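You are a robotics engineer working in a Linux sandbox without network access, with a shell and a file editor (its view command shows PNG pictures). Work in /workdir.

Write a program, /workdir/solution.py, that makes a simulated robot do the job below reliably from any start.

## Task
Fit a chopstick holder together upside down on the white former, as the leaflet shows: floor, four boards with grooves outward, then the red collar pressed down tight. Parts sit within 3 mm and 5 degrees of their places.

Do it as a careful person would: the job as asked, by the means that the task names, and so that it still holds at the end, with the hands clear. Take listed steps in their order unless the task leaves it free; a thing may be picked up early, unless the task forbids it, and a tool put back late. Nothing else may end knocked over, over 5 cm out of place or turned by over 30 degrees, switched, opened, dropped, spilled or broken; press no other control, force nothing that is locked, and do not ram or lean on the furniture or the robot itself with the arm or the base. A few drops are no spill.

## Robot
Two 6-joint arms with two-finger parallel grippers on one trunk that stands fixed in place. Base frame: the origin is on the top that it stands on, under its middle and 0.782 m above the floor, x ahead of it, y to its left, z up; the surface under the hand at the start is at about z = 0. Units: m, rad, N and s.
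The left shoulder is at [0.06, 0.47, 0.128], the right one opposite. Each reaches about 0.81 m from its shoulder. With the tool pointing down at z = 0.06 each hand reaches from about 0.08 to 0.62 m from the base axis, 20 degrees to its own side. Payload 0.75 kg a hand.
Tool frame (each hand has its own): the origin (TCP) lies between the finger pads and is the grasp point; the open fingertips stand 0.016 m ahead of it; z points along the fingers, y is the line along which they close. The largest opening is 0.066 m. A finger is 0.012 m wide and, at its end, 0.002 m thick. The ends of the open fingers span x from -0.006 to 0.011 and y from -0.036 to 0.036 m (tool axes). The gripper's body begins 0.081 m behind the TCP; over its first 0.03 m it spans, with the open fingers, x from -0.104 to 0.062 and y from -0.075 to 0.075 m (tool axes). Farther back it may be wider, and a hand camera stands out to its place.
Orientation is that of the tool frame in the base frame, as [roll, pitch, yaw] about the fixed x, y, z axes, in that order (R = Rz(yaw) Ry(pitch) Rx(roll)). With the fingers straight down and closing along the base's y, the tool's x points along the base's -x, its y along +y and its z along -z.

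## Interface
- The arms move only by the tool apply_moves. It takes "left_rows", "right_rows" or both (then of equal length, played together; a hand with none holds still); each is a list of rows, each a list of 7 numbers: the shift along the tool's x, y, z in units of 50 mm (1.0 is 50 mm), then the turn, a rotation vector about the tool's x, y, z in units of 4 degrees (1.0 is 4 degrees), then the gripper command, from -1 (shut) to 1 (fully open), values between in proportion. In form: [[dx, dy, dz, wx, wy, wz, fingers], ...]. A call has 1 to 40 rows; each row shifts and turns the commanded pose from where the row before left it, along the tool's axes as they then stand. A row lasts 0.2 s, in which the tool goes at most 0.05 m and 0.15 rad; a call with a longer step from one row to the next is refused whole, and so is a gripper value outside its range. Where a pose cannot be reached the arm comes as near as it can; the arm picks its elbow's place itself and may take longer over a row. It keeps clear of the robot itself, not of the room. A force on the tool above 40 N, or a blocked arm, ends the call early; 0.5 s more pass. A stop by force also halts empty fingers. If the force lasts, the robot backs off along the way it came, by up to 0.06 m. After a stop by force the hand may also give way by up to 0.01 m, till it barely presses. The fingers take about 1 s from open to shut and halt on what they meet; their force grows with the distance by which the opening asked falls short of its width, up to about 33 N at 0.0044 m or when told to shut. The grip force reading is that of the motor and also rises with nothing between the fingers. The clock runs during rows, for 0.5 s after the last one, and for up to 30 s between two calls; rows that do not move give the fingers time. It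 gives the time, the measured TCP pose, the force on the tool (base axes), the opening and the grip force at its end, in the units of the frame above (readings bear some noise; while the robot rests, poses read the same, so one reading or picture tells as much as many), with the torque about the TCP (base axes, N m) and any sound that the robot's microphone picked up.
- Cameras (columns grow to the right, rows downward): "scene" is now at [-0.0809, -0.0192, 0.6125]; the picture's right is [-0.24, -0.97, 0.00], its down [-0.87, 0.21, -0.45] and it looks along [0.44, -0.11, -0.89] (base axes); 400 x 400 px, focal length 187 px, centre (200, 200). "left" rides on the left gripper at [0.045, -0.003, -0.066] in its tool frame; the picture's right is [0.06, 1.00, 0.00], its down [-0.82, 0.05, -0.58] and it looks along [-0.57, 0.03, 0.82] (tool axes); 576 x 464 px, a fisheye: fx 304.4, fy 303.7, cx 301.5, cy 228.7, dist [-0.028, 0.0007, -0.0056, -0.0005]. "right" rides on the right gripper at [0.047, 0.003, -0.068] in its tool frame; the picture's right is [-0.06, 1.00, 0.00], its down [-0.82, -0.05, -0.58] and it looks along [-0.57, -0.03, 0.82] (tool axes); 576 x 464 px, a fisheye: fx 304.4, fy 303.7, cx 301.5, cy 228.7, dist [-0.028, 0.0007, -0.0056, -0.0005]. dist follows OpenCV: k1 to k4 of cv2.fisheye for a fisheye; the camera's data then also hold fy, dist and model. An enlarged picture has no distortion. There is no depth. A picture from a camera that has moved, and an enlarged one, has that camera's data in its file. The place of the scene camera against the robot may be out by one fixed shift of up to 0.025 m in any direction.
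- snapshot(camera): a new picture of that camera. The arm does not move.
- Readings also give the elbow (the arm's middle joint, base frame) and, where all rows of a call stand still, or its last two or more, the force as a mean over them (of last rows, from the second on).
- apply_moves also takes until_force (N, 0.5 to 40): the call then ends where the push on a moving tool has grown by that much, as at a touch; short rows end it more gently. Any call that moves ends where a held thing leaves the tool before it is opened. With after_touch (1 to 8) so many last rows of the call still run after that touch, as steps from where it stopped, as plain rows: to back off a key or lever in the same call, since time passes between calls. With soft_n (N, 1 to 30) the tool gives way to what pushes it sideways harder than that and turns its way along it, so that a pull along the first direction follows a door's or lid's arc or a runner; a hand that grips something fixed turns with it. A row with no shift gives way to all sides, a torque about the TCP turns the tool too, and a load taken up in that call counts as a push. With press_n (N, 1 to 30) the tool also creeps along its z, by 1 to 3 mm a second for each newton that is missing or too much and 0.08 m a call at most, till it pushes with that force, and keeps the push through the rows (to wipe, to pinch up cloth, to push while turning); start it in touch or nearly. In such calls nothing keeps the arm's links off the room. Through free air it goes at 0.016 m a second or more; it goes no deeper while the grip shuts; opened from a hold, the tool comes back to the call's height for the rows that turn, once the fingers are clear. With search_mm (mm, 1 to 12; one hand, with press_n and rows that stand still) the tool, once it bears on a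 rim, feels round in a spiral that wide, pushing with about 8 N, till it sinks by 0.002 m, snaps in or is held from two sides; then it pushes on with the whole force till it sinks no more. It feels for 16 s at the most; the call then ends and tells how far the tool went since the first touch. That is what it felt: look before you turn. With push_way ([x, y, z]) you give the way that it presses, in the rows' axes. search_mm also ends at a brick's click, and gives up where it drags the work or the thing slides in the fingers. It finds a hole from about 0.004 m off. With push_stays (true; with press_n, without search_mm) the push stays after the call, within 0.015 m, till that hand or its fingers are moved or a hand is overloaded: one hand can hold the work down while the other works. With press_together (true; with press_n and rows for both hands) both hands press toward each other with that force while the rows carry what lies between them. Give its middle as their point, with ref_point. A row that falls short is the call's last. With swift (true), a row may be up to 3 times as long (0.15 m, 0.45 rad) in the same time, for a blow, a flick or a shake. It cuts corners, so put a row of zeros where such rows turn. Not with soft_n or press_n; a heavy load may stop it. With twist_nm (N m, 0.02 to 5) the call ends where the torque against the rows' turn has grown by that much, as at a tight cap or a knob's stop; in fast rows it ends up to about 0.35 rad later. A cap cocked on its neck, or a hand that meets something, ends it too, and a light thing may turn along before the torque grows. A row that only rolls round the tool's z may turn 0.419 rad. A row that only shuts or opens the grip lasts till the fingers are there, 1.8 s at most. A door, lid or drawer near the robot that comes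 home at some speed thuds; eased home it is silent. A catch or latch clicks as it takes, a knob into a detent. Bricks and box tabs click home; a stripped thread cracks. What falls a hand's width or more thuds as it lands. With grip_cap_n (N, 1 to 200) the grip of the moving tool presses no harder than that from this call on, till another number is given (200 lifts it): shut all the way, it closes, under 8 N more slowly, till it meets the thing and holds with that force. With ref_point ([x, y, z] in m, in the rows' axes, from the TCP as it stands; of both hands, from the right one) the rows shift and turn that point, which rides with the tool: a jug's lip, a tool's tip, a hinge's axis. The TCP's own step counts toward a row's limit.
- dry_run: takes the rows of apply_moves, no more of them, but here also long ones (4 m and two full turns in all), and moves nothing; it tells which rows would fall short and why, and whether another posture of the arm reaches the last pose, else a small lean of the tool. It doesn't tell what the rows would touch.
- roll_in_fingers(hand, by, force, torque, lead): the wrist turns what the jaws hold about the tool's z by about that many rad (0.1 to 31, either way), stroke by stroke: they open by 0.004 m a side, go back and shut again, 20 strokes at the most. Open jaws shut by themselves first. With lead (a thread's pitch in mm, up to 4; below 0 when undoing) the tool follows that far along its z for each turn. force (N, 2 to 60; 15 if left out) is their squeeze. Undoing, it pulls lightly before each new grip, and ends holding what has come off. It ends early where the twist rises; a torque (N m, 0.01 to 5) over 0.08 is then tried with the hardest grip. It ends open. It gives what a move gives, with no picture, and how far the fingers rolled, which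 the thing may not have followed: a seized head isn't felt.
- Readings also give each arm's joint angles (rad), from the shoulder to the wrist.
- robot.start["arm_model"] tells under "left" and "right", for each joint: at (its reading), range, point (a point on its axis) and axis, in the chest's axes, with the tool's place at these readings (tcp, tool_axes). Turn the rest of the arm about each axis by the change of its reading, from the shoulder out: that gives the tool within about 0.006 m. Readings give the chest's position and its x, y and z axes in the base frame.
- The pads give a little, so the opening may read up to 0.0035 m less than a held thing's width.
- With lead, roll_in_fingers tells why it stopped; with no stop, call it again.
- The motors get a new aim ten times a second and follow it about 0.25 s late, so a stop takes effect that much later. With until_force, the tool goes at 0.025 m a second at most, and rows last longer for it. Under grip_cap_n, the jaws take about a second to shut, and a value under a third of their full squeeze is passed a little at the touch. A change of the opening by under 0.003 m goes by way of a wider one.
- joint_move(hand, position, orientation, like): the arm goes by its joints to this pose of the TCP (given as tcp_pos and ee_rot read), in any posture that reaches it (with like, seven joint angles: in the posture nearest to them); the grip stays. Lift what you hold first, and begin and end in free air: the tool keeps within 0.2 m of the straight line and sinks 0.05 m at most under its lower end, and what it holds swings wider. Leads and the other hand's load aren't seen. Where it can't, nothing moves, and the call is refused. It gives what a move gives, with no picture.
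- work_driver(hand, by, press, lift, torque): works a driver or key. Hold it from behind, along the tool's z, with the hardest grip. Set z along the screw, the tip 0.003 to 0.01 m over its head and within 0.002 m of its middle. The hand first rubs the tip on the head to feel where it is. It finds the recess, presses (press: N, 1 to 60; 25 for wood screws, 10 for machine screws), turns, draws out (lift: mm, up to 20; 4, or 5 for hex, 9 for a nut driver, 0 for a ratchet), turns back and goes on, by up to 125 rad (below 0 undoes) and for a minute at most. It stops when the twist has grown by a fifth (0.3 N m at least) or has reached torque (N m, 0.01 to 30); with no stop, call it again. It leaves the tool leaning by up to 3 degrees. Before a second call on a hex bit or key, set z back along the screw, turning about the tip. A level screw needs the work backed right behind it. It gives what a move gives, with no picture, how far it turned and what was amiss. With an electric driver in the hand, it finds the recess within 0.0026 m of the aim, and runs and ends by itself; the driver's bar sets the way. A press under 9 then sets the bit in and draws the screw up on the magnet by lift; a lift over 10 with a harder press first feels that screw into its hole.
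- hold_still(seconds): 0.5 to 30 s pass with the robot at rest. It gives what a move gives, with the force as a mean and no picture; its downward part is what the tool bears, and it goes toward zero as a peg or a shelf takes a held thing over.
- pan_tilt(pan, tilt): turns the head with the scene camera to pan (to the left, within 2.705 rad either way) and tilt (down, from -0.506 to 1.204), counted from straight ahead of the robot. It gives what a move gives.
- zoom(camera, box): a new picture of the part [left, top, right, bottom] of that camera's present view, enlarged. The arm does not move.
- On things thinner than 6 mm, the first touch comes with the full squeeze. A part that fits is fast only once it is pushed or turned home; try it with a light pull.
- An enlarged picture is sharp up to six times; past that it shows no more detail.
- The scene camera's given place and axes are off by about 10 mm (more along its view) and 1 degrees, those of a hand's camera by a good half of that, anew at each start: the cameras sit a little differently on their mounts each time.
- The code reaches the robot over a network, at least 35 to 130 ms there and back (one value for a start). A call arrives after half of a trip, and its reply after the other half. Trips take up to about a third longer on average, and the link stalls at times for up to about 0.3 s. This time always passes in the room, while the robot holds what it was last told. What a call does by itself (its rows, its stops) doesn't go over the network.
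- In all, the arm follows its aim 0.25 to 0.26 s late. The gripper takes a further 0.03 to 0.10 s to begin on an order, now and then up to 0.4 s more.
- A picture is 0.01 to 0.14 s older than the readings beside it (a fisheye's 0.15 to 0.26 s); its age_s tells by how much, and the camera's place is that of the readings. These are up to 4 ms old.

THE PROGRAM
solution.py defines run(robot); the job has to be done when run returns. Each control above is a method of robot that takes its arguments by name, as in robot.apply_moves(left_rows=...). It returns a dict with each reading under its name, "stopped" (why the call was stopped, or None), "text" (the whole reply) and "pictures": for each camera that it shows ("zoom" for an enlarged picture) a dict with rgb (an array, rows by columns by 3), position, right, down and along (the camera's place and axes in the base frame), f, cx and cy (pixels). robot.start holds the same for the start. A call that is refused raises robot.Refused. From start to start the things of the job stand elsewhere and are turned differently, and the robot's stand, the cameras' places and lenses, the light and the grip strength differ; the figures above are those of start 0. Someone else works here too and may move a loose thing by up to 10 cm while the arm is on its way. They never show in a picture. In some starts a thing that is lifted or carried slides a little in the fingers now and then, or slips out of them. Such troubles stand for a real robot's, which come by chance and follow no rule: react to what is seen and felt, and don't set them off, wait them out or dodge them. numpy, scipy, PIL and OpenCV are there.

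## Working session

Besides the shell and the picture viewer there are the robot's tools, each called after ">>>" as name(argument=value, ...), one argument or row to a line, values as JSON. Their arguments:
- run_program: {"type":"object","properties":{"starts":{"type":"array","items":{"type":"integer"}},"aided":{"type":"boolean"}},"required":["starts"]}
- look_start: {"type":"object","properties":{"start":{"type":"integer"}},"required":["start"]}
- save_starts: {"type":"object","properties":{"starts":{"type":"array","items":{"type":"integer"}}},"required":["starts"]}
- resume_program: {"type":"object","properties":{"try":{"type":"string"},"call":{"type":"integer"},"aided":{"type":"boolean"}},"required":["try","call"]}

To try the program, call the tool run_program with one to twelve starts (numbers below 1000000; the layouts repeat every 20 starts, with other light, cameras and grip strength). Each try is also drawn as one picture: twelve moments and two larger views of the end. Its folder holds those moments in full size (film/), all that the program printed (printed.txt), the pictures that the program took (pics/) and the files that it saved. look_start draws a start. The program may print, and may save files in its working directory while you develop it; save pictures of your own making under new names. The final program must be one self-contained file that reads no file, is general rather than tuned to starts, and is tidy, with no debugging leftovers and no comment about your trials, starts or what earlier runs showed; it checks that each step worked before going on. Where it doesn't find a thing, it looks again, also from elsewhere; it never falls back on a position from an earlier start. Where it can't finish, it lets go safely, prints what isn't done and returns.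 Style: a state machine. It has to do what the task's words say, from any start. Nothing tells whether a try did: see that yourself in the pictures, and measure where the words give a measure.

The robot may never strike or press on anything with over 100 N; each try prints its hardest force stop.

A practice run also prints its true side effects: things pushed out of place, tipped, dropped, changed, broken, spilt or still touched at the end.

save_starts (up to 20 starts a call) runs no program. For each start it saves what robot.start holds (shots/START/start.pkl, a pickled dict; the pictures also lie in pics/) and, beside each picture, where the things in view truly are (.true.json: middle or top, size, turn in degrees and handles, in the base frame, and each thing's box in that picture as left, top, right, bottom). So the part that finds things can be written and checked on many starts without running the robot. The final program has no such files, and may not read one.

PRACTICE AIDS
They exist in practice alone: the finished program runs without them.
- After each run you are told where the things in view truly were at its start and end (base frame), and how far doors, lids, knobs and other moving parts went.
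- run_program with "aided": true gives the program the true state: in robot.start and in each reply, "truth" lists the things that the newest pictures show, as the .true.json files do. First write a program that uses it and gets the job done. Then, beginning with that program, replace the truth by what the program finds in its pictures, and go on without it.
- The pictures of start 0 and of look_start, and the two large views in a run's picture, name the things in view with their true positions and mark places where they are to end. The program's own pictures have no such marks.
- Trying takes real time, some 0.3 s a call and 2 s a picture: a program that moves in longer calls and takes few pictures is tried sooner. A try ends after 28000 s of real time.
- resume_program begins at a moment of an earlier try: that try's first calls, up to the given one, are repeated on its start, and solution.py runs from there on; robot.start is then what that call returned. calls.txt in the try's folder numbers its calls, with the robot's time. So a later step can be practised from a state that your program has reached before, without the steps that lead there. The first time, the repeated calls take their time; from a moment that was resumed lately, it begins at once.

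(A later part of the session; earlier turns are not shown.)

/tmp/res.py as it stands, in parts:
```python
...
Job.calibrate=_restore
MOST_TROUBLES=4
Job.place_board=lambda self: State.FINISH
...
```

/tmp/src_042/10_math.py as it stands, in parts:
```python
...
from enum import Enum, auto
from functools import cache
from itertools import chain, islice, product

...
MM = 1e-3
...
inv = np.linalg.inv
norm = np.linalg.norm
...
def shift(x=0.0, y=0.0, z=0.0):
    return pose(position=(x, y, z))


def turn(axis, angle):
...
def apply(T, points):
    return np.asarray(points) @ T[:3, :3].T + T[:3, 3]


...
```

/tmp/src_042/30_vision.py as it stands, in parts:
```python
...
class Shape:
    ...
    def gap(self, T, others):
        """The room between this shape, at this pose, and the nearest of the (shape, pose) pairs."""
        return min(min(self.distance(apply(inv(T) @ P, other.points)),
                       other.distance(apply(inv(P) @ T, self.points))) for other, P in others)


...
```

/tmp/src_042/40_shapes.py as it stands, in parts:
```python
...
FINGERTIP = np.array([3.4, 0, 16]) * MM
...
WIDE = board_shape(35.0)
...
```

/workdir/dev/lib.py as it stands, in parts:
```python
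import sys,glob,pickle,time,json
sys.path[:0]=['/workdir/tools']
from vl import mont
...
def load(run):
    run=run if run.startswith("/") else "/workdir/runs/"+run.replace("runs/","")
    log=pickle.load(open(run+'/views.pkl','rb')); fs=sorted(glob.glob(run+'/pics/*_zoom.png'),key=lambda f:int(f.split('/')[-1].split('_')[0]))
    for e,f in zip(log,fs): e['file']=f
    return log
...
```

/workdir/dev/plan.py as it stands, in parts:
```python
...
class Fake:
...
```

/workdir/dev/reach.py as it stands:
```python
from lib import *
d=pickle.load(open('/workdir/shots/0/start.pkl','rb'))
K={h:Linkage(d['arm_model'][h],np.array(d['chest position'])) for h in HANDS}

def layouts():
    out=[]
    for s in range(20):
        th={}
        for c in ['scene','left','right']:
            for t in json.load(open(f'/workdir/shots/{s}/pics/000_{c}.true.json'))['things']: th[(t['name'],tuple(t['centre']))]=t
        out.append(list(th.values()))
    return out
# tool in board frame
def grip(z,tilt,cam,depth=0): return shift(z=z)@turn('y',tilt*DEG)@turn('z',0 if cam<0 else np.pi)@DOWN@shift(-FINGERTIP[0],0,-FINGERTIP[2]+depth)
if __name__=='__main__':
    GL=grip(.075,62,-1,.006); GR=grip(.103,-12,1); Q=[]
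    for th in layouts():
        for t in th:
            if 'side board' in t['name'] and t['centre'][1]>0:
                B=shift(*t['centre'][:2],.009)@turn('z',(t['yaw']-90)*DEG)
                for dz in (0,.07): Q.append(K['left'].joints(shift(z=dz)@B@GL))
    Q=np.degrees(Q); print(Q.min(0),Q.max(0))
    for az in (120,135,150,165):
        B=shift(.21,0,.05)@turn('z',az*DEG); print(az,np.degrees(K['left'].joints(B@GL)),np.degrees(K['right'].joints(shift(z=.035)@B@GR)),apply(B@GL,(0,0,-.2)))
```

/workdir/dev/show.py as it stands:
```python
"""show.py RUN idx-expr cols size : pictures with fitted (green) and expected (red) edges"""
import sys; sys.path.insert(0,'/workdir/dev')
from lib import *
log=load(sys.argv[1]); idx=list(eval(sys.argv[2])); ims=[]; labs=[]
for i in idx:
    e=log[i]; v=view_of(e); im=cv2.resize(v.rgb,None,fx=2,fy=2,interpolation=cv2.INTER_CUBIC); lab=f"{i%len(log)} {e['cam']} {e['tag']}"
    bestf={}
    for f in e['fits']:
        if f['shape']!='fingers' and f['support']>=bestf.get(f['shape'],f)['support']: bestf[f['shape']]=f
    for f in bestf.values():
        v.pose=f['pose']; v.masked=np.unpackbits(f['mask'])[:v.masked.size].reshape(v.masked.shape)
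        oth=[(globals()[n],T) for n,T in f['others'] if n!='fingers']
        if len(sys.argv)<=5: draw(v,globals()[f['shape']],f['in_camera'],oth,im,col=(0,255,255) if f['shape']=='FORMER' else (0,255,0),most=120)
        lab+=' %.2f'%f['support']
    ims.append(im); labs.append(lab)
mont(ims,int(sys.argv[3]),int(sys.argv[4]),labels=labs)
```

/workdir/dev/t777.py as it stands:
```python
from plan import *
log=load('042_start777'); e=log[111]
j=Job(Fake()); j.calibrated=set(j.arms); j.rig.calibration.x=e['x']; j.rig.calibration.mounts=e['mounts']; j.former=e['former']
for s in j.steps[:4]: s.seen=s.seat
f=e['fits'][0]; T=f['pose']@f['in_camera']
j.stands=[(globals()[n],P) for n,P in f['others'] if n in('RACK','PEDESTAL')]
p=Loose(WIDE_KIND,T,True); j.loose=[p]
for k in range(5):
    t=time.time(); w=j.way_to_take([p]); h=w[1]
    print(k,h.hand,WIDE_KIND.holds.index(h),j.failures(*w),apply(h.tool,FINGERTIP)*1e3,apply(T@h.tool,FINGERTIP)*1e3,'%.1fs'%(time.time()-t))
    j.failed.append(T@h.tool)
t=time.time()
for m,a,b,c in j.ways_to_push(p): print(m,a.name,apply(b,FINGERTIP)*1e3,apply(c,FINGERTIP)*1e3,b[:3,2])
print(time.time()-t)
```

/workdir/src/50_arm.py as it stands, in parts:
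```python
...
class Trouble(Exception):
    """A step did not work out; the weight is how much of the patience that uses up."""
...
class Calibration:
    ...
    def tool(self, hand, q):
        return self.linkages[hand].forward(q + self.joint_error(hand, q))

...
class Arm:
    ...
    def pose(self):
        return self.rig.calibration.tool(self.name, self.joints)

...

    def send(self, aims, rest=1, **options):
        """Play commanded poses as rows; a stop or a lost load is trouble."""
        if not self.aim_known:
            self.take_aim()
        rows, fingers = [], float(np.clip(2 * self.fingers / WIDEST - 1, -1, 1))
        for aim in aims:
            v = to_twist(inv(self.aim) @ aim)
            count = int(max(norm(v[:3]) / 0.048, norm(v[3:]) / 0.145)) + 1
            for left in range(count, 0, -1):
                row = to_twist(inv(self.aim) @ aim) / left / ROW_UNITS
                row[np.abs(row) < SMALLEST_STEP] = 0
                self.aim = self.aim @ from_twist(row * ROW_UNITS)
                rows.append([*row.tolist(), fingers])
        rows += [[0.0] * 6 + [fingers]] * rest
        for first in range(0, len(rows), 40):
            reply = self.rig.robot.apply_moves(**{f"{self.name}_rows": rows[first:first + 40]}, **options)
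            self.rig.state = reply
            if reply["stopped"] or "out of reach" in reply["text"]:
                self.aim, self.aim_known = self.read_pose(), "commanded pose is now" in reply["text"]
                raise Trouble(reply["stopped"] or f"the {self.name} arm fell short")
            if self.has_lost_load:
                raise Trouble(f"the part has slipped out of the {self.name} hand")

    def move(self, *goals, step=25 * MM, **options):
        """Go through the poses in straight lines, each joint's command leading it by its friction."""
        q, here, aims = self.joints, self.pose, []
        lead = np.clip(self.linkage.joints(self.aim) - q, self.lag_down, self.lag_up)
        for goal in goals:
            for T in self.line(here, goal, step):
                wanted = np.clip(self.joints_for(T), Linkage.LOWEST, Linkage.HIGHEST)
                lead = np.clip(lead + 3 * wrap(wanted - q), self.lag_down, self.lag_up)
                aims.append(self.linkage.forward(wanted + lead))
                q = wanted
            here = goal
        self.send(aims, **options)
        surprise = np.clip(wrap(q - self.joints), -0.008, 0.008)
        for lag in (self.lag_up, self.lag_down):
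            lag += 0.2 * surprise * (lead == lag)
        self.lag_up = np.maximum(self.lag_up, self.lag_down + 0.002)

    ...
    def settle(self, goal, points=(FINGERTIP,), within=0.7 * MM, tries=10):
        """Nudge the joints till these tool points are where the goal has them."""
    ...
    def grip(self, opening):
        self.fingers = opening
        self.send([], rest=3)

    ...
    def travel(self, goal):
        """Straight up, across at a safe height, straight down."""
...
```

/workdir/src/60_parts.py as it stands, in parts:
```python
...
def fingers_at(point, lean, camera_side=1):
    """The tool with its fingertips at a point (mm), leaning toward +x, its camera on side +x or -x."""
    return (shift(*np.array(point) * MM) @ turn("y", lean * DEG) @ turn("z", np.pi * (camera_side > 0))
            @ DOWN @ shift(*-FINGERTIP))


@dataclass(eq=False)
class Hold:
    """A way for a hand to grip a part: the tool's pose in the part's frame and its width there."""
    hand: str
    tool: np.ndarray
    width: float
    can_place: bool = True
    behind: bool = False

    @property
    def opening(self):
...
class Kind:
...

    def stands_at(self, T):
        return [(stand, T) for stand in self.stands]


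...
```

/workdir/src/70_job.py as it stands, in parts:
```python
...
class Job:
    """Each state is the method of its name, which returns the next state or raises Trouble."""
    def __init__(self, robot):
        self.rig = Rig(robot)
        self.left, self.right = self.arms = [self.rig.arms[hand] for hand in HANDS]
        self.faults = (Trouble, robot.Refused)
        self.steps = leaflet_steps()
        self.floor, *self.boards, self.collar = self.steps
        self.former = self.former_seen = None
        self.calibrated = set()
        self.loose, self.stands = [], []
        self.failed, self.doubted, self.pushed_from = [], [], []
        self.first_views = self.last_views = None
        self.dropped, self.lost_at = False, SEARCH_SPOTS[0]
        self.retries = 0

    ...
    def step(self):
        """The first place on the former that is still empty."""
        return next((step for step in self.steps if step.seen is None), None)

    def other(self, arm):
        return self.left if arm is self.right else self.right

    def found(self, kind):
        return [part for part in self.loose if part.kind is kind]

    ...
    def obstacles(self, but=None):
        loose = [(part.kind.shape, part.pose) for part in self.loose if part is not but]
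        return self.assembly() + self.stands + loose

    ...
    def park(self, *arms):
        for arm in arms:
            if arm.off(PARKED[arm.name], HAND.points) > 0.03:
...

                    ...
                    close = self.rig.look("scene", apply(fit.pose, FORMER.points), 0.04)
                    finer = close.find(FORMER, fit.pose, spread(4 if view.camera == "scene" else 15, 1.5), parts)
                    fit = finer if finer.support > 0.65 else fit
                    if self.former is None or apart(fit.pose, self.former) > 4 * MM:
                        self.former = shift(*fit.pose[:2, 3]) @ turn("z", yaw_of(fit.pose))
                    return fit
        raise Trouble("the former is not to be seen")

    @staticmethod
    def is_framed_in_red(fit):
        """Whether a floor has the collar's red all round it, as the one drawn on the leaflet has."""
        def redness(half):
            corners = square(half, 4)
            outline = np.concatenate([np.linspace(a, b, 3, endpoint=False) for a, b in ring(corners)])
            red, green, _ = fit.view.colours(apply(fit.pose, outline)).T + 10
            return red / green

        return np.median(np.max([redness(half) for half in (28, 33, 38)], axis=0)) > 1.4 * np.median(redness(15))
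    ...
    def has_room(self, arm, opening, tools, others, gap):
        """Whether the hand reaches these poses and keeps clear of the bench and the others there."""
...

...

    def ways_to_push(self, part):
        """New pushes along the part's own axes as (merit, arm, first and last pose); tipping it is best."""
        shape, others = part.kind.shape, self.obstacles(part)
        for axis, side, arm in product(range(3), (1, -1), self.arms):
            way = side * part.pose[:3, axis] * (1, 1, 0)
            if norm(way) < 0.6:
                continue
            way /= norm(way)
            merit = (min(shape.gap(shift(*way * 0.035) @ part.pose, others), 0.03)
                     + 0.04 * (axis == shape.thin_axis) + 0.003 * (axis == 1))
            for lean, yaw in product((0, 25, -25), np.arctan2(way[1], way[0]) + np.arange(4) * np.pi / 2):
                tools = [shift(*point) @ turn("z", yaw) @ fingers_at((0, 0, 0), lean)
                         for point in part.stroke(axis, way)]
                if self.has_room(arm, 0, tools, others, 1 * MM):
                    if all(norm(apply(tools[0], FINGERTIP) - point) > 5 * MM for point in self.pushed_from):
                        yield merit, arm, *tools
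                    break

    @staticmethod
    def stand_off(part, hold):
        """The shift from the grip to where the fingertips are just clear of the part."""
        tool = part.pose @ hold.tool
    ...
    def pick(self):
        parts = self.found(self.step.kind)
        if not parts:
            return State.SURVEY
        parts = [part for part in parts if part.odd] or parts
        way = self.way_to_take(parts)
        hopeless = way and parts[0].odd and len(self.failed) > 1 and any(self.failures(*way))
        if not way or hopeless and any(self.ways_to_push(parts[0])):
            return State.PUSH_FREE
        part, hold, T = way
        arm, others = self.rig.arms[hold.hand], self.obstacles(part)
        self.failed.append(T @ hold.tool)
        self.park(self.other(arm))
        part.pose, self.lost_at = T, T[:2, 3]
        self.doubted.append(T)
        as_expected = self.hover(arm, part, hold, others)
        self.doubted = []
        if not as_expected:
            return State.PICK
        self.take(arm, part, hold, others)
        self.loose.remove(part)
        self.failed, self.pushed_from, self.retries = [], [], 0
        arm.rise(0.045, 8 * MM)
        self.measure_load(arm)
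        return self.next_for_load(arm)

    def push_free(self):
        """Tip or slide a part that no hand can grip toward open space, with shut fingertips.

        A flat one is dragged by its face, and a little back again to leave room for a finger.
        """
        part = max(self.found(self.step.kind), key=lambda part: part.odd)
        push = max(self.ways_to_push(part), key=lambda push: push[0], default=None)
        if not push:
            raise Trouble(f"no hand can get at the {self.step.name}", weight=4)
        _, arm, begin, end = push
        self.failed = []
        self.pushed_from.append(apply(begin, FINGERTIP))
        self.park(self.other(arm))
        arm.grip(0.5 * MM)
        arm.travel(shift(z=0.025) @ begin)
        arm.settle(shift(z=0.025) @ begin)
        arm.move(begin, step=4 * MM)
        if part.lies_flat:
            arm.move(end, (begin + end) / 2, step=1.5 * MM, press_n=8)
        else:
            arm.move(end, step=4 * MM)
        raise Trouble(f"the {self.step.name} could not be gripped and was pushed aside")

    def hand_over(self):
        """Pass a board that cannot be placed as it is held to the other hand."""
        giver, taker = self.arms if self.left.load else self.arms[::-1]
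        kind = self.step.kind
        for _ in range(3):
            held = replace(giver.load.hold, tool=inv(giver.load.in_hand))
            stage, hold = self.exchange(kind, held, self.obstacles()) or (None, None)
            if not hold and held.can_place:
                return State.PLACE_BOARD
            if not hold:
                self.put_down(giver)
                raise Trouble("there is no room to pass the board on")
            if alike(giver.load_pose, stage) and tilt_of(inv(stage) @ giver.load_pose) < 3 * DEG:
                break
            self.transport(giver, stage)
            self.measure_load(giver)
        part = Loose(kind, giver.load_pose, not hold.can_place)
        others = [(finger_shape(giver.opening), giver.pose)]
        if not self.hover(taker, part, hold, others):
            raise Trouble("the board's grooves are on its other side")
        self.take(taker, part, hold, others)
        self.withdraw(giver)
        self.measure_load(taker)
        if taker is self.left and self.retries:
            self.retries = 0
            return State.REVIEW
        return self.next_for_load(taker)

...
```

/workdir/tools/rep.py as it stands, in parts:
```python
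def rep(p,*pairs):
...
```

>>> resume_program(
  try="042_start777",
  call=395,
)

```text
start 777: the program ran to its end; ended at 970 s after 155 calls; force stops 2, the hardest at 47 N; side effects: holder kit r is still touched; picture: runs/045_start777/film.png
truly, at the start (base frame, m): narrow side board middle [0.303, 0.099, 0.068], turned -86.0 degrees; narrow side board middle [0.402, -0.343, 0.068], turned -93.0 degrees; wide side board middle [0.463, 0.109, 0.068], turned -86.0 degrees; wide side board middle [0.383, 0.104, 0.068], turned -86.0 degrees; floor piece middle [0.334, 0.006, 0.028], turned -86.0 degrees; clamping collar middle [0.222, -0.384, 0.018], turned 121.0 degrees; gluing former middle [0.325, -0.15, 0.06], turned -90.0 degrees; rough wooden holder middle [0.285, 0.27, 0.032], turned -160.0 degrees; rough wooden holder middle [0.37, 0.29, 0.032], turned -162.0 degrees; parts board middle [0.381, 0.059, 0.014], turned -86.0 degrees; rough wooden holder middle [0.455, 0.315, 0.032], turned -157.0 degrees; holder leaflet middle [0.623, -0.06, 0.133], turned -90.0 degrees; rough wooden holder middle [0.58, 0.25, 0.059], turned -62.0 degrees; rough wooden holder middle [0.35, 0.44, 0.032], turned -110.0 degrees; parts board middle [0.316, -0.374, 0.014], turned -93.0 degrees; rough wooden holder middle [0.525, -0.381, 0.059], turned -82.0 degrees
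truly, at the end (base frame, m): narrow side board middle [0.325, -0.121, 0.073], turned 180.0 degrees; narrow side board middle [0.325, -0.179, 0.073], turned 0.0 degrees; wide side board middle [0.326, -0.232, 0.012], turned -93.0 degrees; wide side board middle [0.296, -0.149, 0.073], turned -90.0 degrees; floor piece middle [0.325, -0.15, 0.116], turned -90.0 degrees; clamping collar middle [0.222, -0.383, 0.018], turned 122.0 degrees; gluing former middle [0.325, -0.15, 0.06], turned -90.0 degrees; parts board middle [0.316, -0.372, 0.014], turned -93.0 degrees; rough wooden holder middle [0.525, -0.381, 0.059], turned -82.0 degrees; rough wooden holder middle [0.35, 0.44, 0.032], turned -110.0 degrees; rough wooden holder middle [0.285, 0.27, 0.032], turned -160.0 degrees; rough wooden holder middle [0.37, 0.29, 0.032], turned -162.0 degrees; hand brush middle [0.32, 0.63, 0.039], turned -82.0 degrees; holder leaflet middle [0.623, -0.06, 0.133], turned -90.0 degrees; rough wooden holder middle [0.455, 0.315, 0.032], turned -157.0 degrees; parts board middle [0.381, 0.059, 0.014], turned -86.0 degrees
truly, parts that move: grinder switch slides from 0 (shut) to 12 (open) mm: -0 at the start, -0 to -0 on the way, -0 at the end; sanding pad turns from 0 (shut) to 360 (open) degrees: -0 at the start, -0 to -0 on the way, -0 at the end
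```

```bash
cd /workdir; grep -E "^>> (push|pick)|Trouble|LOOSE" runs/045_start777/out.txt | sed 's/.*WIDE/WIDE/; s/"right joints allow[^"]*"//' | cut -c1-110 | head -24; python3 - <<'E'
import sys; sys.path.insert(0,'/workdir/dev')
from plan import *
j=Job(Fake()); L=j.right.linkage
e=load('045_start777')[0]; j.rig.calibration.x=e['x']
for m in [m for m in pickle.load(open('/workdir/runs/045_start777/moves.pkl','rb')) if m['tag']=='push_free'][:14]: print(m['call'],m['force'],len(m['aims']),apply(j.rig.calibration.tool('right',m['a1']),FINGERTIP)*1e3,apply(j.rig.calibration.tool('right',m['q1']),FINGERTIP)*1e3)
E
python3 dev/show.py 045_start777 "[1,2]" 2 500 x; ls runs/045_start777/film
```

```text
>> pick far wide board call 4 pic 0 t 649.4
>> push_free far wide board call 4 pic 0 t 649.4
Trouble in PUSH_FREE: the far wide board could not be gripped and was pushed aside
>> pick far wide board call 21 pic 3 t 683.0
WIDE', '[255.7 -227.8 9.6 | -123.8 20.2 -122.0]', True)]
>> pick far wide board call 34 pic 12 t 721.3
Trouble in PICK: stopped in row 2 (right hand): the force on the tool passed its limit at 41 N (the readings a
>> pick far wide board call 60 pic 18 t 760.8
WIDE', '[255.8 -227.2 9.9 | -123.5 21.1 -121.5]', True)]
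>> pick far wide board call 73 pic 27 t 798.7
Trouble in PICK: stopped in row 2 (right hand): the force on the tool passed its limit at 47 N (the readings a
>> pick far wide board call 92 pic 32 t 830.5
WIDE', '[256.3 -227.0 10.2 | -123.5 21.7 -121.1]', True)]
>> pick far wide board call 104 pic 40 t 869.4
>> push_free far wide board call 104 pic 40 t 869.4
Trouble in PUSH_FREE: the far wide board could not be gripped and was pushed aside
>> pick far wide board call 124 pic 43 t 910.2
WIDE', '[261.3 -226.1 11.2 | -119.3 21.9 -117.2]', True)]
>> pick far wide board call 137 pic 52 t 945.4
Trouble in PICK: the fingers did not get round the part
6 [0.4, -0.3, 1.5] 0 [ 294.83 -330.32  179.61] [ 294.77 -330.45  177.75]
8 [1.7, -0.2, 1.8] 17 [ 343.77 -223.33   42.79] [ 342.85 -224.39   41.87]
9 [0.8, -0.9, 2.5] 7 [ 345.15 -224.63   17.73] [ 343.78 -224.74   17.6 ]
10 [-5.5, -5.6, 10.1] 25 [ 347.77 -233.54   20.98] [ 346.87 -235.4    14.31]
105 [0.5, -0.9, -0.1] 0 [ 327.74 -219.16  169.55] [ 327.29 -221.04  164.01]
107 [0.6, -0.3, 2.3] 12 [ 291.81 -230.18   40.58] [ 289.98 -231.32   41.29]
108 [-2.8, -1.6, 0.0] 1 [ 294.63 -227.28   42.19] [ 288.75 -230.88   38.68]
109 [1.4, -0.3, -2.0] 1 [ 296.03 -225.19   50.03] [ 290.63 -229.41   41.77]
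110 [2.3, 1.1, 0.6] 1 [ 293.72 -228.14   44.46] [ 292.44 -229.39   41.86]
111 [-0.1, 0.3, 0.9] 1 [ 290.58 -229.43   41.19] [ 289.89 -229.49   41.05]
112 [0.7, -0.7, 5.5] 7 [ 290.89 -229.2    15.28] [ 290.89 -229.31   15.75]
114 [7.3, -1.6, 9.6] 49 [ 315.98 -230.09   21.89] [ 333.39 -231.33   14.48]
00_647s.png
01_650s.png
02_685s.png
03_685s.png
04_721s.png
05_761s.png
06_806s.png
07_865s.png
08_912s.png
09_912s.png
10_961s.png
11_970s.png
```

View /tmp/m.png

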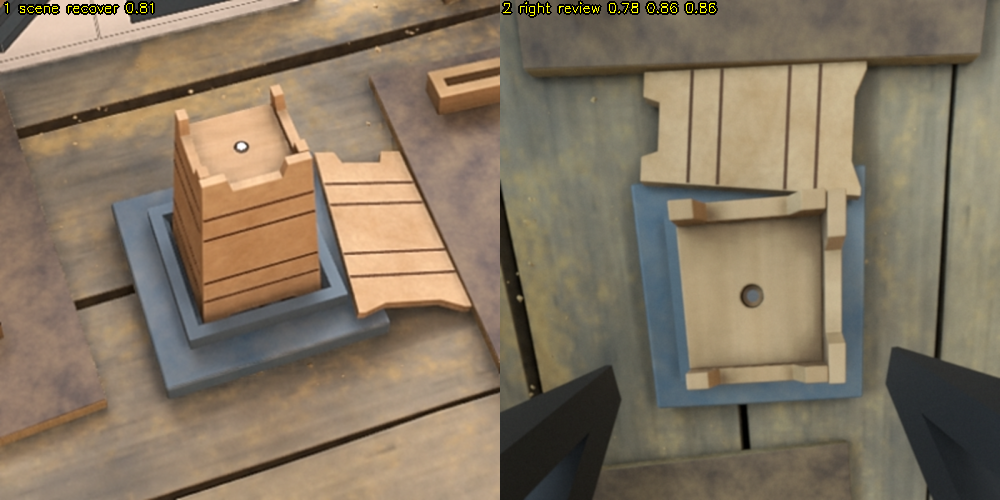

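```bash
cd /workdir; cp /tmp/src_042/60_parts.py src/60_parts.py; cat > /tmp/e4.py <<'E'
import sys; sys.path.insert(0,'/workdir/tools')
from rep import rep
s=open('/workdir/src/70_job.py').read()
a=s.index('    def ways_to_push('); b=s.index('    @staticmethod\n    def stand_off')
s=s[:a]+'''    def ways_to_push(self, part):
        """The pushes that an arm has room for, as (merit, push, arm, first and last pose)."""
        shape, others = part.kind.shape, self.obstacles(part)
        points = apply(part.pose, shape.points)
        for push, arm in product(part.kind.pushes, self.arms):
            way, spot = part.pose[:3, :3] @ push.way * (1, 1, 0), apply(part.pose, push.spot)
            if norm(way) < 0.6:
                continue
            way /= norm(way)
            merit = (min(shape.gap(shift(*way * 0.035) @ part.pose, others), 0.03) + push.merit
                     - 0.1 * spot[2] - 0.01 * self.pushed.count(push))
            spot[2] += 0.15 * np.ptp(points[:, 2]) * abs(push.way[shape.thin_axis]) - 1 * MM
            back = ((points[points[:, 2] > spot[2] - 3 * MM] - spot) @ way).min()
            for lean, yaw in product((0, 25, -25), np.arctan2(way[1], way[0]) + np.arange(4) * np.pi / 2):
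                tools = [shift(*spot + way * (back + s)) @ turn("z", yaw) @ fingers_at((0, 0, 0), lean)
                         for s in (-0.015, 0.028)]
                if self.has_room(arm, 0, tools, others, 1 * MM):
                    yield merit, push, arm, *tools
                    break

'''+s[b:]
a=s.index('    def push_free('); b=s.index('    def hand_over(')
s=s[:a]+'''    def push_free(self):
        """Tip or slide a part that no hand can grip toward open space, with shut fingertips."""
        ways = list(self.ways_to_push(max(self.found(self.step.kind), key=lambda part: part.odd)))
        if not ways:
            raise Trouble(f"no hand can get at the {self.step.name}", weight=4)
        _, push, arm, begin, end = max(ways, key=lambda way: way[0])
        self.failed = []
        self.pushed.append(push)
        self.park(self.other(arm))
        arm.grip(0.5 * MM)
        arm.travel(shift(z=0.025) @ begin)
        arm.settle(shift(z=0.025) @ begin)
        arm.move(begin, end, step=4 * MM)
        raise Trouble(f"the {self.step.name} could not be gripped and was pushed aside")

'''+s[b:]
open('/workdir/src/70_job.py','w').write(s)
rep('src/70_job.py','self.doubted, self.pushed_from = ','self.doubted, self.pushed = ','self.failed, self.pushed_from, self.retries','self.failed, self.pushed, self.retries')
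rep('src/50_arm.py',
'''    def send(self, aims, rest=1, **options):''','''    def send(self, aims, rest=1):''',
'''rows[first:first + 40]}, **options)''','''rows[first:first + 40]})''',
'''    def move(self, *goals, step=25 * MM, **options):''','''    def move(self, *goals, step=25 * MM, rest=1):''',
'''        self.send(aims, **options)''','''        self.send(aims, rest)''')
rep('src/60_parts.py','''@dataclass(eq=False)
class Kind:''','''@dataclass(eq=False)
class Push:
    """A push on a part: its spot and way in the part's frame, and how much it is preferred (m of room)."""
    spot: np.ndarray
    way: np.ndarray
    merit: float


@dataclass(eq=False)
class Kind:''',
'''    def stands_at(self, T):''','''    @cached_property
    def pushes(self):
        """On each side, the face first; a board's wide end at a corner, so that it swings off what it touches."""
        shape, pushes = self.shape, []
        for way in np.r_[np.eye(3), -np.eye(3)]:
            spot = shape.middle - way * np.ptp(shape.points, axis=0) / 2
            if self.is_board and way[2] > 0:
                pushes += [Push(spot + (0, y, 0), way, 0.006) for y in (-0.022, 0.022)]
            else:
                pushes.append(Push(spot, way, 0.04 * abs(way[shape.thin_axis])))
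        return pushes

    def stands_at(self, T):''')
rep('src/10_math.py','import cache\n','import cache, cached_property\n')
E
python3 /tmp/e4.py; sed -i 's/for m,a,b,c in/for m,_,a,b,c in/' dev/t777.py; (cd dev; python3 t777.py); bash tools/build.sh dev/hooks.py /tmp/res.py
```

```text
0 right 30 (0, 0) [-0.55  0.   96.  ] [ 349.82 -237.39    9.11] 0.1s
1 right 36 (np.int64(0), np.int64(1)) [-0.55  0.   96.  ] [ 349.82 -237.39    9.11] 0.2s
2 right 48 (np.int64(0), np.int64(2)) [ -0.55   0.   108.  ] [ 361.75 -238.61    8.94] 0.2s
3 right 50 (np.int64(0), np.int64(3)) [ -2.03   0.   108.  ] [ 361.77 -238.24    7.51] 0.2s
4 right 54 (np.int64(0), np.int64(4)) [ -0.55   0.   108.  ] [ 361.75 -238.61    8.94] 0.6s
0.004865083684313534 right [ 239.86 -204.84   15.58] [ 282.64 -209.23   15.58] [ 0.04  0.42 -0.91]
0.005963511021671588 right [ 235.31 -247.2     4.59] [ 278.09 -251.59    4.59] [ 0.  0. -1.]
-0.00832188726538609 right [ 306.85 -283.14    0.47] [ 311.4  -240.38    0.47] [ 0.04  0.42 -0.91]
-0.0016534600666056863 right [ 386.76 -241.31    8.33] [ 343.98 -236.93    8.33] [ 0.04  0.42 -0.91]
0.26456665992736816
2043 solution.py
```

>>> resume_program(
  try="042_start777",
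  call=395,
)

```text
start 777: the program ran to its end; ended at 1035 s after 153 calls; force stops 1, the hardest at 46 N; side effects: holder wide is still touched; picture: runs/046_start777/film.png
truly, at the start (base frame, m): narrow side board middle [0.303, 0.099, 0.068], turned -86.0 degrees; narrow side board middle [0.402, -0.343, 0.068], turned -93.0 degrees; wide side board middle [0.463, 0.109, 0.068], turned -86.0 degrees; wide side board middle [0.383, 0.104, 0.068], turned -86.0 degrees; floor piece middle [0.334, 0.006, 0.028], turned -86.0 degrees; clamping collar middle [0.222, -0.384, 0.018], turned 121.0 degrees; gluing former middle [0.325, -0.15, 0.06], turned -90.0 degrees; rough wooden holder middle [0.285, 0.27, 0.032], turned -160.0 degrees; rough wooden holder middle [0.37, 0.29, 0.032], turned -162.0 degrees; parts board middle [0.381, 0.059, 0.014], turned -86.0 degrees; rough wooden holder middle [0.455, 0.315, 0.032], turned -157.0 degrees; holder leaflet middle [0.623, -0.06, 0.133], turned -90.0 degrees; rough wooden holder middle [0.58, 0.25, 0.059], turned -62.0 degrees; rough wooden holder middle [0.35, 0.44, 0.032], turned -110.0 degrees; parts board middle [0.316, -0.374, 0.014], turned -93.0 degrees; rough wooden holder middle [0.525, -0.381, 0.059], turned -82.0 degrees
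truly, at the end (base frame, m): narrow side board middle [0.325, -0.121, 0.073], turned 180.0 degrees; narrow side board middle [0.325, -0.18, 0.073], turned 0.0 degrees; wide side board middle [0.33, -0.23, 0.012], turned -90.0 degrees; wide side board middle [0.296, -0.149, 0.073], turned -90.0 degrees; floor piece middle [0.325, -0.15, 0.116], turned -90.0 degrees; clamping collar middle [0.222, -0.384, 0.018], turned 122.0 degrees; gluing former middle [0.325, -0.15, 0.06], turned -90.0 degrees; parts board middle [0.316, -0.372, 0.014], turned -93.0 degrees; rough wooden holder middle [0.35, 0.44, 0.032], turned -110.0 degrees; rough wooden holder middle [0.285, 0.27, 0.032], turned -160.0 degrees; rough wooden holder middle [0.37, 0.29, 0.032], turned -162.0 degrees; hand brush middle [0.32, 0.63, 0.039], turned -82.0 degrees; parts board middle [0.381, 0.059, 0.014], turned -86.0 degrees; rough wooden holder middle [0.455, 0.315, 0.032], turned -157.0 degrees; rough wooden holder middle [0.525, -0.381, 0.059], turned -82.0 degrees; wood chip middle [0.525, 0.45, 0.003], turned 134.0 degrees
truly, parts that move: grinder switch slides from 0 (shut) to 12 (open) mm: -0 at the start, -0 to -0 on the way, -0 at the end; sanding pad turns from 0 (shut) to 360 (open) degrees: -0 at the start, -0 to -0 on the way, -0 at the end
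```

```bash
cd /workdir; cat > /tmp/pp.sh <<'F'
grep -E "^>> (push|hand)|Trouble|LOOSE" runs/$1/out.txt | sed 's/.*WIDE/WIDE/; s/"right joints allow[^"]*"//' | cut -c1-110 | head -24; python3 - $1 <<'E'
import sys; sys.path.insert(0,'/workdir/dev')
from plan import *
j=Job(Fake()); L=j.right.linkage
e=load(sys.argv[1])[0]; j.rig.calibration.x=e['x']
for m in [m for m in pickle.load(open('/workdir/runs/%s/moves.pkl'%sys.argv[1],'rb')) if m['tag']=='push_free' and len(m['aims'])>1][:14]: print(m['call'],m['force'],len(m['aims']),apply(j.rig.calibration.tool('right',m['a1']),FINGERTIP)*1e3,apply(j.rig.calibration.tool('right',m['q1']),FINGERTIP)*1e3)
E
F
bash /tmp/pp.sh 046_start777
```

```text
>> push_free far wide board call 4 pic 0 t 649.4
Trouble in PUSH_FREE: the far wide board could not be gripped and was pushed aside
WIDE', '[280.1 -228.6 9.8 | -119.9 21.3 -118.4]', True)]
Trouble in PICK: the fingers did not get round the part
WIDE', '[279.9 -227.7 9.9 | -120.1 21.6 -118.8]', True)]
Trouble in PICK: stopped in row 2 (right hand): the force on the tool passed its limit at 46 N (the readings a
WIDE', '[279.1 -228.7 9.7 | -122.5 18.3 -121.0]', True)]
>> push_free far wide board call 105 pic 42 t 907.6
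Trouble in PUSH_FREE: the far wide board could not be gripped and was pushed aside
WIDE', '[237.2 -225.1 12.8 | -113.1 11.7 -115.4]', True)]
>> push_free far wide board call 148 pic 55 t 1019.0
Trouble in PUSH_FREE: the far wide board could not be gripped and was pushed aside
8 [1.4, 0.2, 1.8] 23 [ 236.1  -246.17   30.17] [ 235.75 -246.72   30.18]
9 [-1.7, -3.2, -0.9] 18 [ 282.45 -247.46    8.46] [ 277.22 -250.81    4.64]
108 [1.2, 0.6, 1.4] 8 [ 412.86 -236.68   31.46] [ 411.9  -239.21   29.2 ]
113 [3.6, 3.2, -1.5] 17 [ 370.84 -231.54   13.46] [ 369.1  -234.6     2.78]
151 [0.1, 0.2, 1.5] 22 [ 217.47 -205.01   45.  ] [ 215.97 -205.68   43.53]
154 [-1.4, -3.2, 0.6] 17 [ 263.32 -195.41   23.71] [ 260.13 -200.16   19.09]
```

```bash
cd /workdir; cat > /tmp/e5.py <<'E'
import sys; sys.path.insert(0,'/workdir/tools')
from rep import rep
rep('src/70_job.py','''            merit = (min(shape.gap(shift(*way * 0.035) @ part.pose, others), 0.03) + push.merit
                     - 0.1 * spot[2] - 0.01 * self.pushed.count(push))
''','''            room = min(shape.gap(shift(*way * (push.length + 0.01)) @ part.pose, others), 0.03)
            undoes = any(push.way @ earlier.way < 0 for earlier in self.pushed)
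            merit = room + push.merit - 0.1 * spot[2] - 0.002 * self.pushed.count(push) - 0.02 * undoes
''','''for s in (-0.015, 0.028)]''','''for s in (-0.015, push.length)]''',
'''len(self.failed) > 1 and any(self.failures''','''len(self.failed + self.pushed) > 1 and any(self.failures''')
rep('src/60_parts.py','''    """A push on a part: its spot and way in the part's frame, and how much it is preferred (m of room)."""
    spot: np.ndarray
    way: np.ndarray
''','''    """A push on a part, in the part's frame; its merit counts as so much room round the part afterwards."""
    spot: np.ndarray
    way: np.ndarray
    length: float
''','''Push(spot + (0, y, 0), way, 0.006)''','''Push(spot + (0, y, 0), way, 0.045, 0.006)''','''Push(spot, way, 0.04 *''','''Push(spot, way, 0.025, 0.04 *''')
E
python3 /tmp/e5.py; sed -i 's/^MOST_TROUBLES=4/MOST_TROUBLES=6/' /tmp/res.py; bash tools/build.sh dev/hooks.py /tmp/res.py
```

```text
2045 solution.py
```

>>> resume_program(
  try="042_start777",
  call=395,
)

```text
start 777: the program ran to its end; ended at 1395 s after 324 calls; force stops 0; side effects: holder wide is still touched; picture: runs/047_start777/film.png
truly, at the start (base frame, m): narrow side board middle [0.303, 0.099, 0.068], turned -86.0 degrees; narrow side board middle [0.402, -0.343, 0.068], turned -93.0 degrees; wide side board middle [0.463, 0.109, 0.068], turned -86.0 degrees; wide side board middle [0.383, 0.104, 0.068], turned -86.0 degrees; floor piece middle [0.334, 0.006, 0.028], turned -86.0 degrees; clamping collar middle [0.222, -0.384, 0.018], turned 121.0 degrees; gluing former middle [0.325, -0.15, 0.06], turned -90.0 degrees; rough wooden holder middle [0.285, 0.27, 0.032], turned -160.0 degrees; rough wooden holder middle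 [0.37, 0.29, 0.032], turned -162.0 degrees; parts board middle [0.381, 0.059, 0.014], turned -86.0 degrees; rough wooden holder middle [0.455, 0.315, 0.032], turned -157.0 degrees; holder leaflet middle [0.623, -0.06, 0.133], turned -90.0 degrees; rough wooden holder middle [0.58, 0.25, 0.059], turned -62.0 degrees; rough wooden holder middle [0.35, 0.44, 0.032], turned -110.0 degrees; parts board middle [0.316, -0.374, 0.014], turned -93.0 degrees; rough wooden holder middle [0.525, -0.381, 0.059], turned -82.0 degrees
truly, at the end (base frame, m): narrow side board middle [0.325, -0.121, 0.073], turned 180.0 degrees; wide side board middle [0.213, -0.005, 0.108], turned 49.0 degrees; wide side board middle [0.296, -0.149, 0.073], turned -90.0 degrees; floor piece middle [0.325, -0.15, 0.116], turned -90.0 degrees; clamping collar middle [0.22, -0.386, 0.018], turned 122.0 degrees; gluing former middle [0.325, -0.15, 0.06], turned -90.0 degrees; parts board middle [0.381, 0.059, 0.014], turned -86.0 degrees; rough wooden holder middle [0.35, 0.44, 0.032], turned -110.0 degrees; rough wooden holder middle [0.285, 0.27, 0.032], turned -160.0 degrees; rough wooden holder middle [0.37, 0.29, 0.032], turned -162.0 degrees; hand brush middle [0.32, 0.63, 0.039], turned -82.0 degrees; rough wooden holder middle [0.455, 0.315, 0.032], turned -157.0 degrees; wood chip middle [0.525, 0.45, 0.003], turned 134.0 degrees; wood chip middle [0.54, 0.394, 0.004], turned 108.0 degrees; rough wooden holder middle [0.58, 0.25, 0.059], turned -62.0 degrees; wood chip middle [0.575, 0.439, 0.003], turned -44.0 degrees
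truly, parts that move: grinder switch slides from 0 (shut) to 12 (open) mm: -0 at the start, -0 to -0 on the way, -0 at the end; sanding pad turns from 0 (shut) to 360 (open) degrees: -0 at the start, -0 to -0 on the way, -0 at the end
```

```bash
cd /workdir; bash /tmp/pp.sh 047_start777; grep -E "^>> (survey|pick)" runs/047_start777/out.txt | tail -22
```

```text
>> push_free far wide board call 4 pic 0 t 649.4
Trouble in PUSH_FREE: the far wide board could not be gripped and was pushed aside
WIDE', '[297.0 -230.6 9.6 | -122.6 17.1 -120.9]', True)]
Trouble in PICK: the fingers did not get round the part
WIDE', '[296.3 -230.1 9.3 | -122.6 17.5 -121.3]', True)]
>> push_free far wide board call 77 pic 28 t 844.2
Trouble in PUSH_FREE: the far wide board could not be gripped and was pushed aside
WIDE', '[339.3 -233.0 10.0 | -123.6 16.6 -121.1]', True)]
Trouble in PICK: the fingers did not shut on the part
WIDE', '[333.9 -228.3 10.9 | -115.8 15.7 -113.8]', True)]
>> push_free far wide board call 193 pic 67 t 1139.4
Trouble in PUSH_FREE: the far wide board could not be gripped and was pushed aside
WIDE', '[369.3 -225.2 20.1 | 131.5 -14.3 110.3]', True)]
>> hand_over far wide board call 269 pic 91 t 1290.4
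>> hand_over far wide board call 291 pic 96 t 1332.4
8 [1.2, 0.1, 1.4] 23 [ 236.1  -246.17   30.17] [ 235.75 -246.67   29.58]
9 [-2.1, -3.1, -0.8] 23 [ 299.56 -249.19    8.89] [ 294.87 -251.78    4.63]
80 [-0.4, 0.7, 2.3] 34 [ 278.17 -250.67   28.35] [ 277.34 -251.04   27.7 ]
82 [-4.0, -2.2, 1.4] 23 [ 343.88 -251.23    8.67] [ 337.49 -251.53    4.33]
196 [-0.3, -0.3, 2.1] 17 [ 315.64 -207.95   43.23] [ 315.58 -209.66   39.51]
200 [-4.2, -1.3, 2.3] 23 [ 380.88 -202.1    23.24] [ 373.33 -202.36   18.77]
>> pick far wide board call 4 pic 0 t 649.4
>> pick far wide board call 20 pic 3 t 682.0
>> survey far wide board call 20 pic 3 t 682.0
>> pick far wide board call 38 pic 13 t 748.3
>> pick far wide board call 65 pic 20 t 790.9
>> survey far wide board call 65 pic 20 t 790.9
>> pick far wide board call 77 pic 28 t 844.2
>> pick far wide board call 92 pic 31 t 879.0
>> survey far wide board call 92 pic 31 t 879.0
>> pick far wide board call 129 pic 46 t 996.6
>> pick far wide board call 161 pic 53 t 1049.9
>> survey far wide board call 161 pic 53 t 1049.9
>> pick far wide board call 193 pic 67 t 1139.4
>> pick far wide board call 210 pic 70 t 1172.6
>> survey far wide board call 210 pic 70 t 1172.6
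>> pick far wide board call 248 pic 86 t 1263.7
```

```bash
cd /workdir; cat > /tmp/e6.py <<'E'
import sys; sys.path.insert(0,'/workdir/tools')
from rep import rep
rep('src/70_job.py','''            room = min(shape.gap(shift(*way * (push.length + 0.01)) @ part.pose, others), 0.03)
            undoes = any(push.way @ earlier.way < 0 for earlier in self.pushed)
            merit = room + push.merit - 0.1 * spot[2] - 0.002 * self.pushed.count(push) - 0.02 * undoes
''','''            after = shift(*way * (push.length + 0.01)) @ part.pose
            astray = max(0, norm(apply(inv(self.former) @ after, shape.middle)) - 0.15)
            undoes = any(push.way @ earlier.way < 0 for earlier in self.pushed)
            merit = (push.merit + min(shape.gap(after, others), 0.03) - 0.1 * (spot[2] + astray)
                     - 0.002 * self.pushed.count(push) - 0.02 * undoes)
''')
E
python3 /tmp/e6.py; bash tools/build.sh dev/hooks.py dev/inject.py
```

```text
2069 solution.py
```

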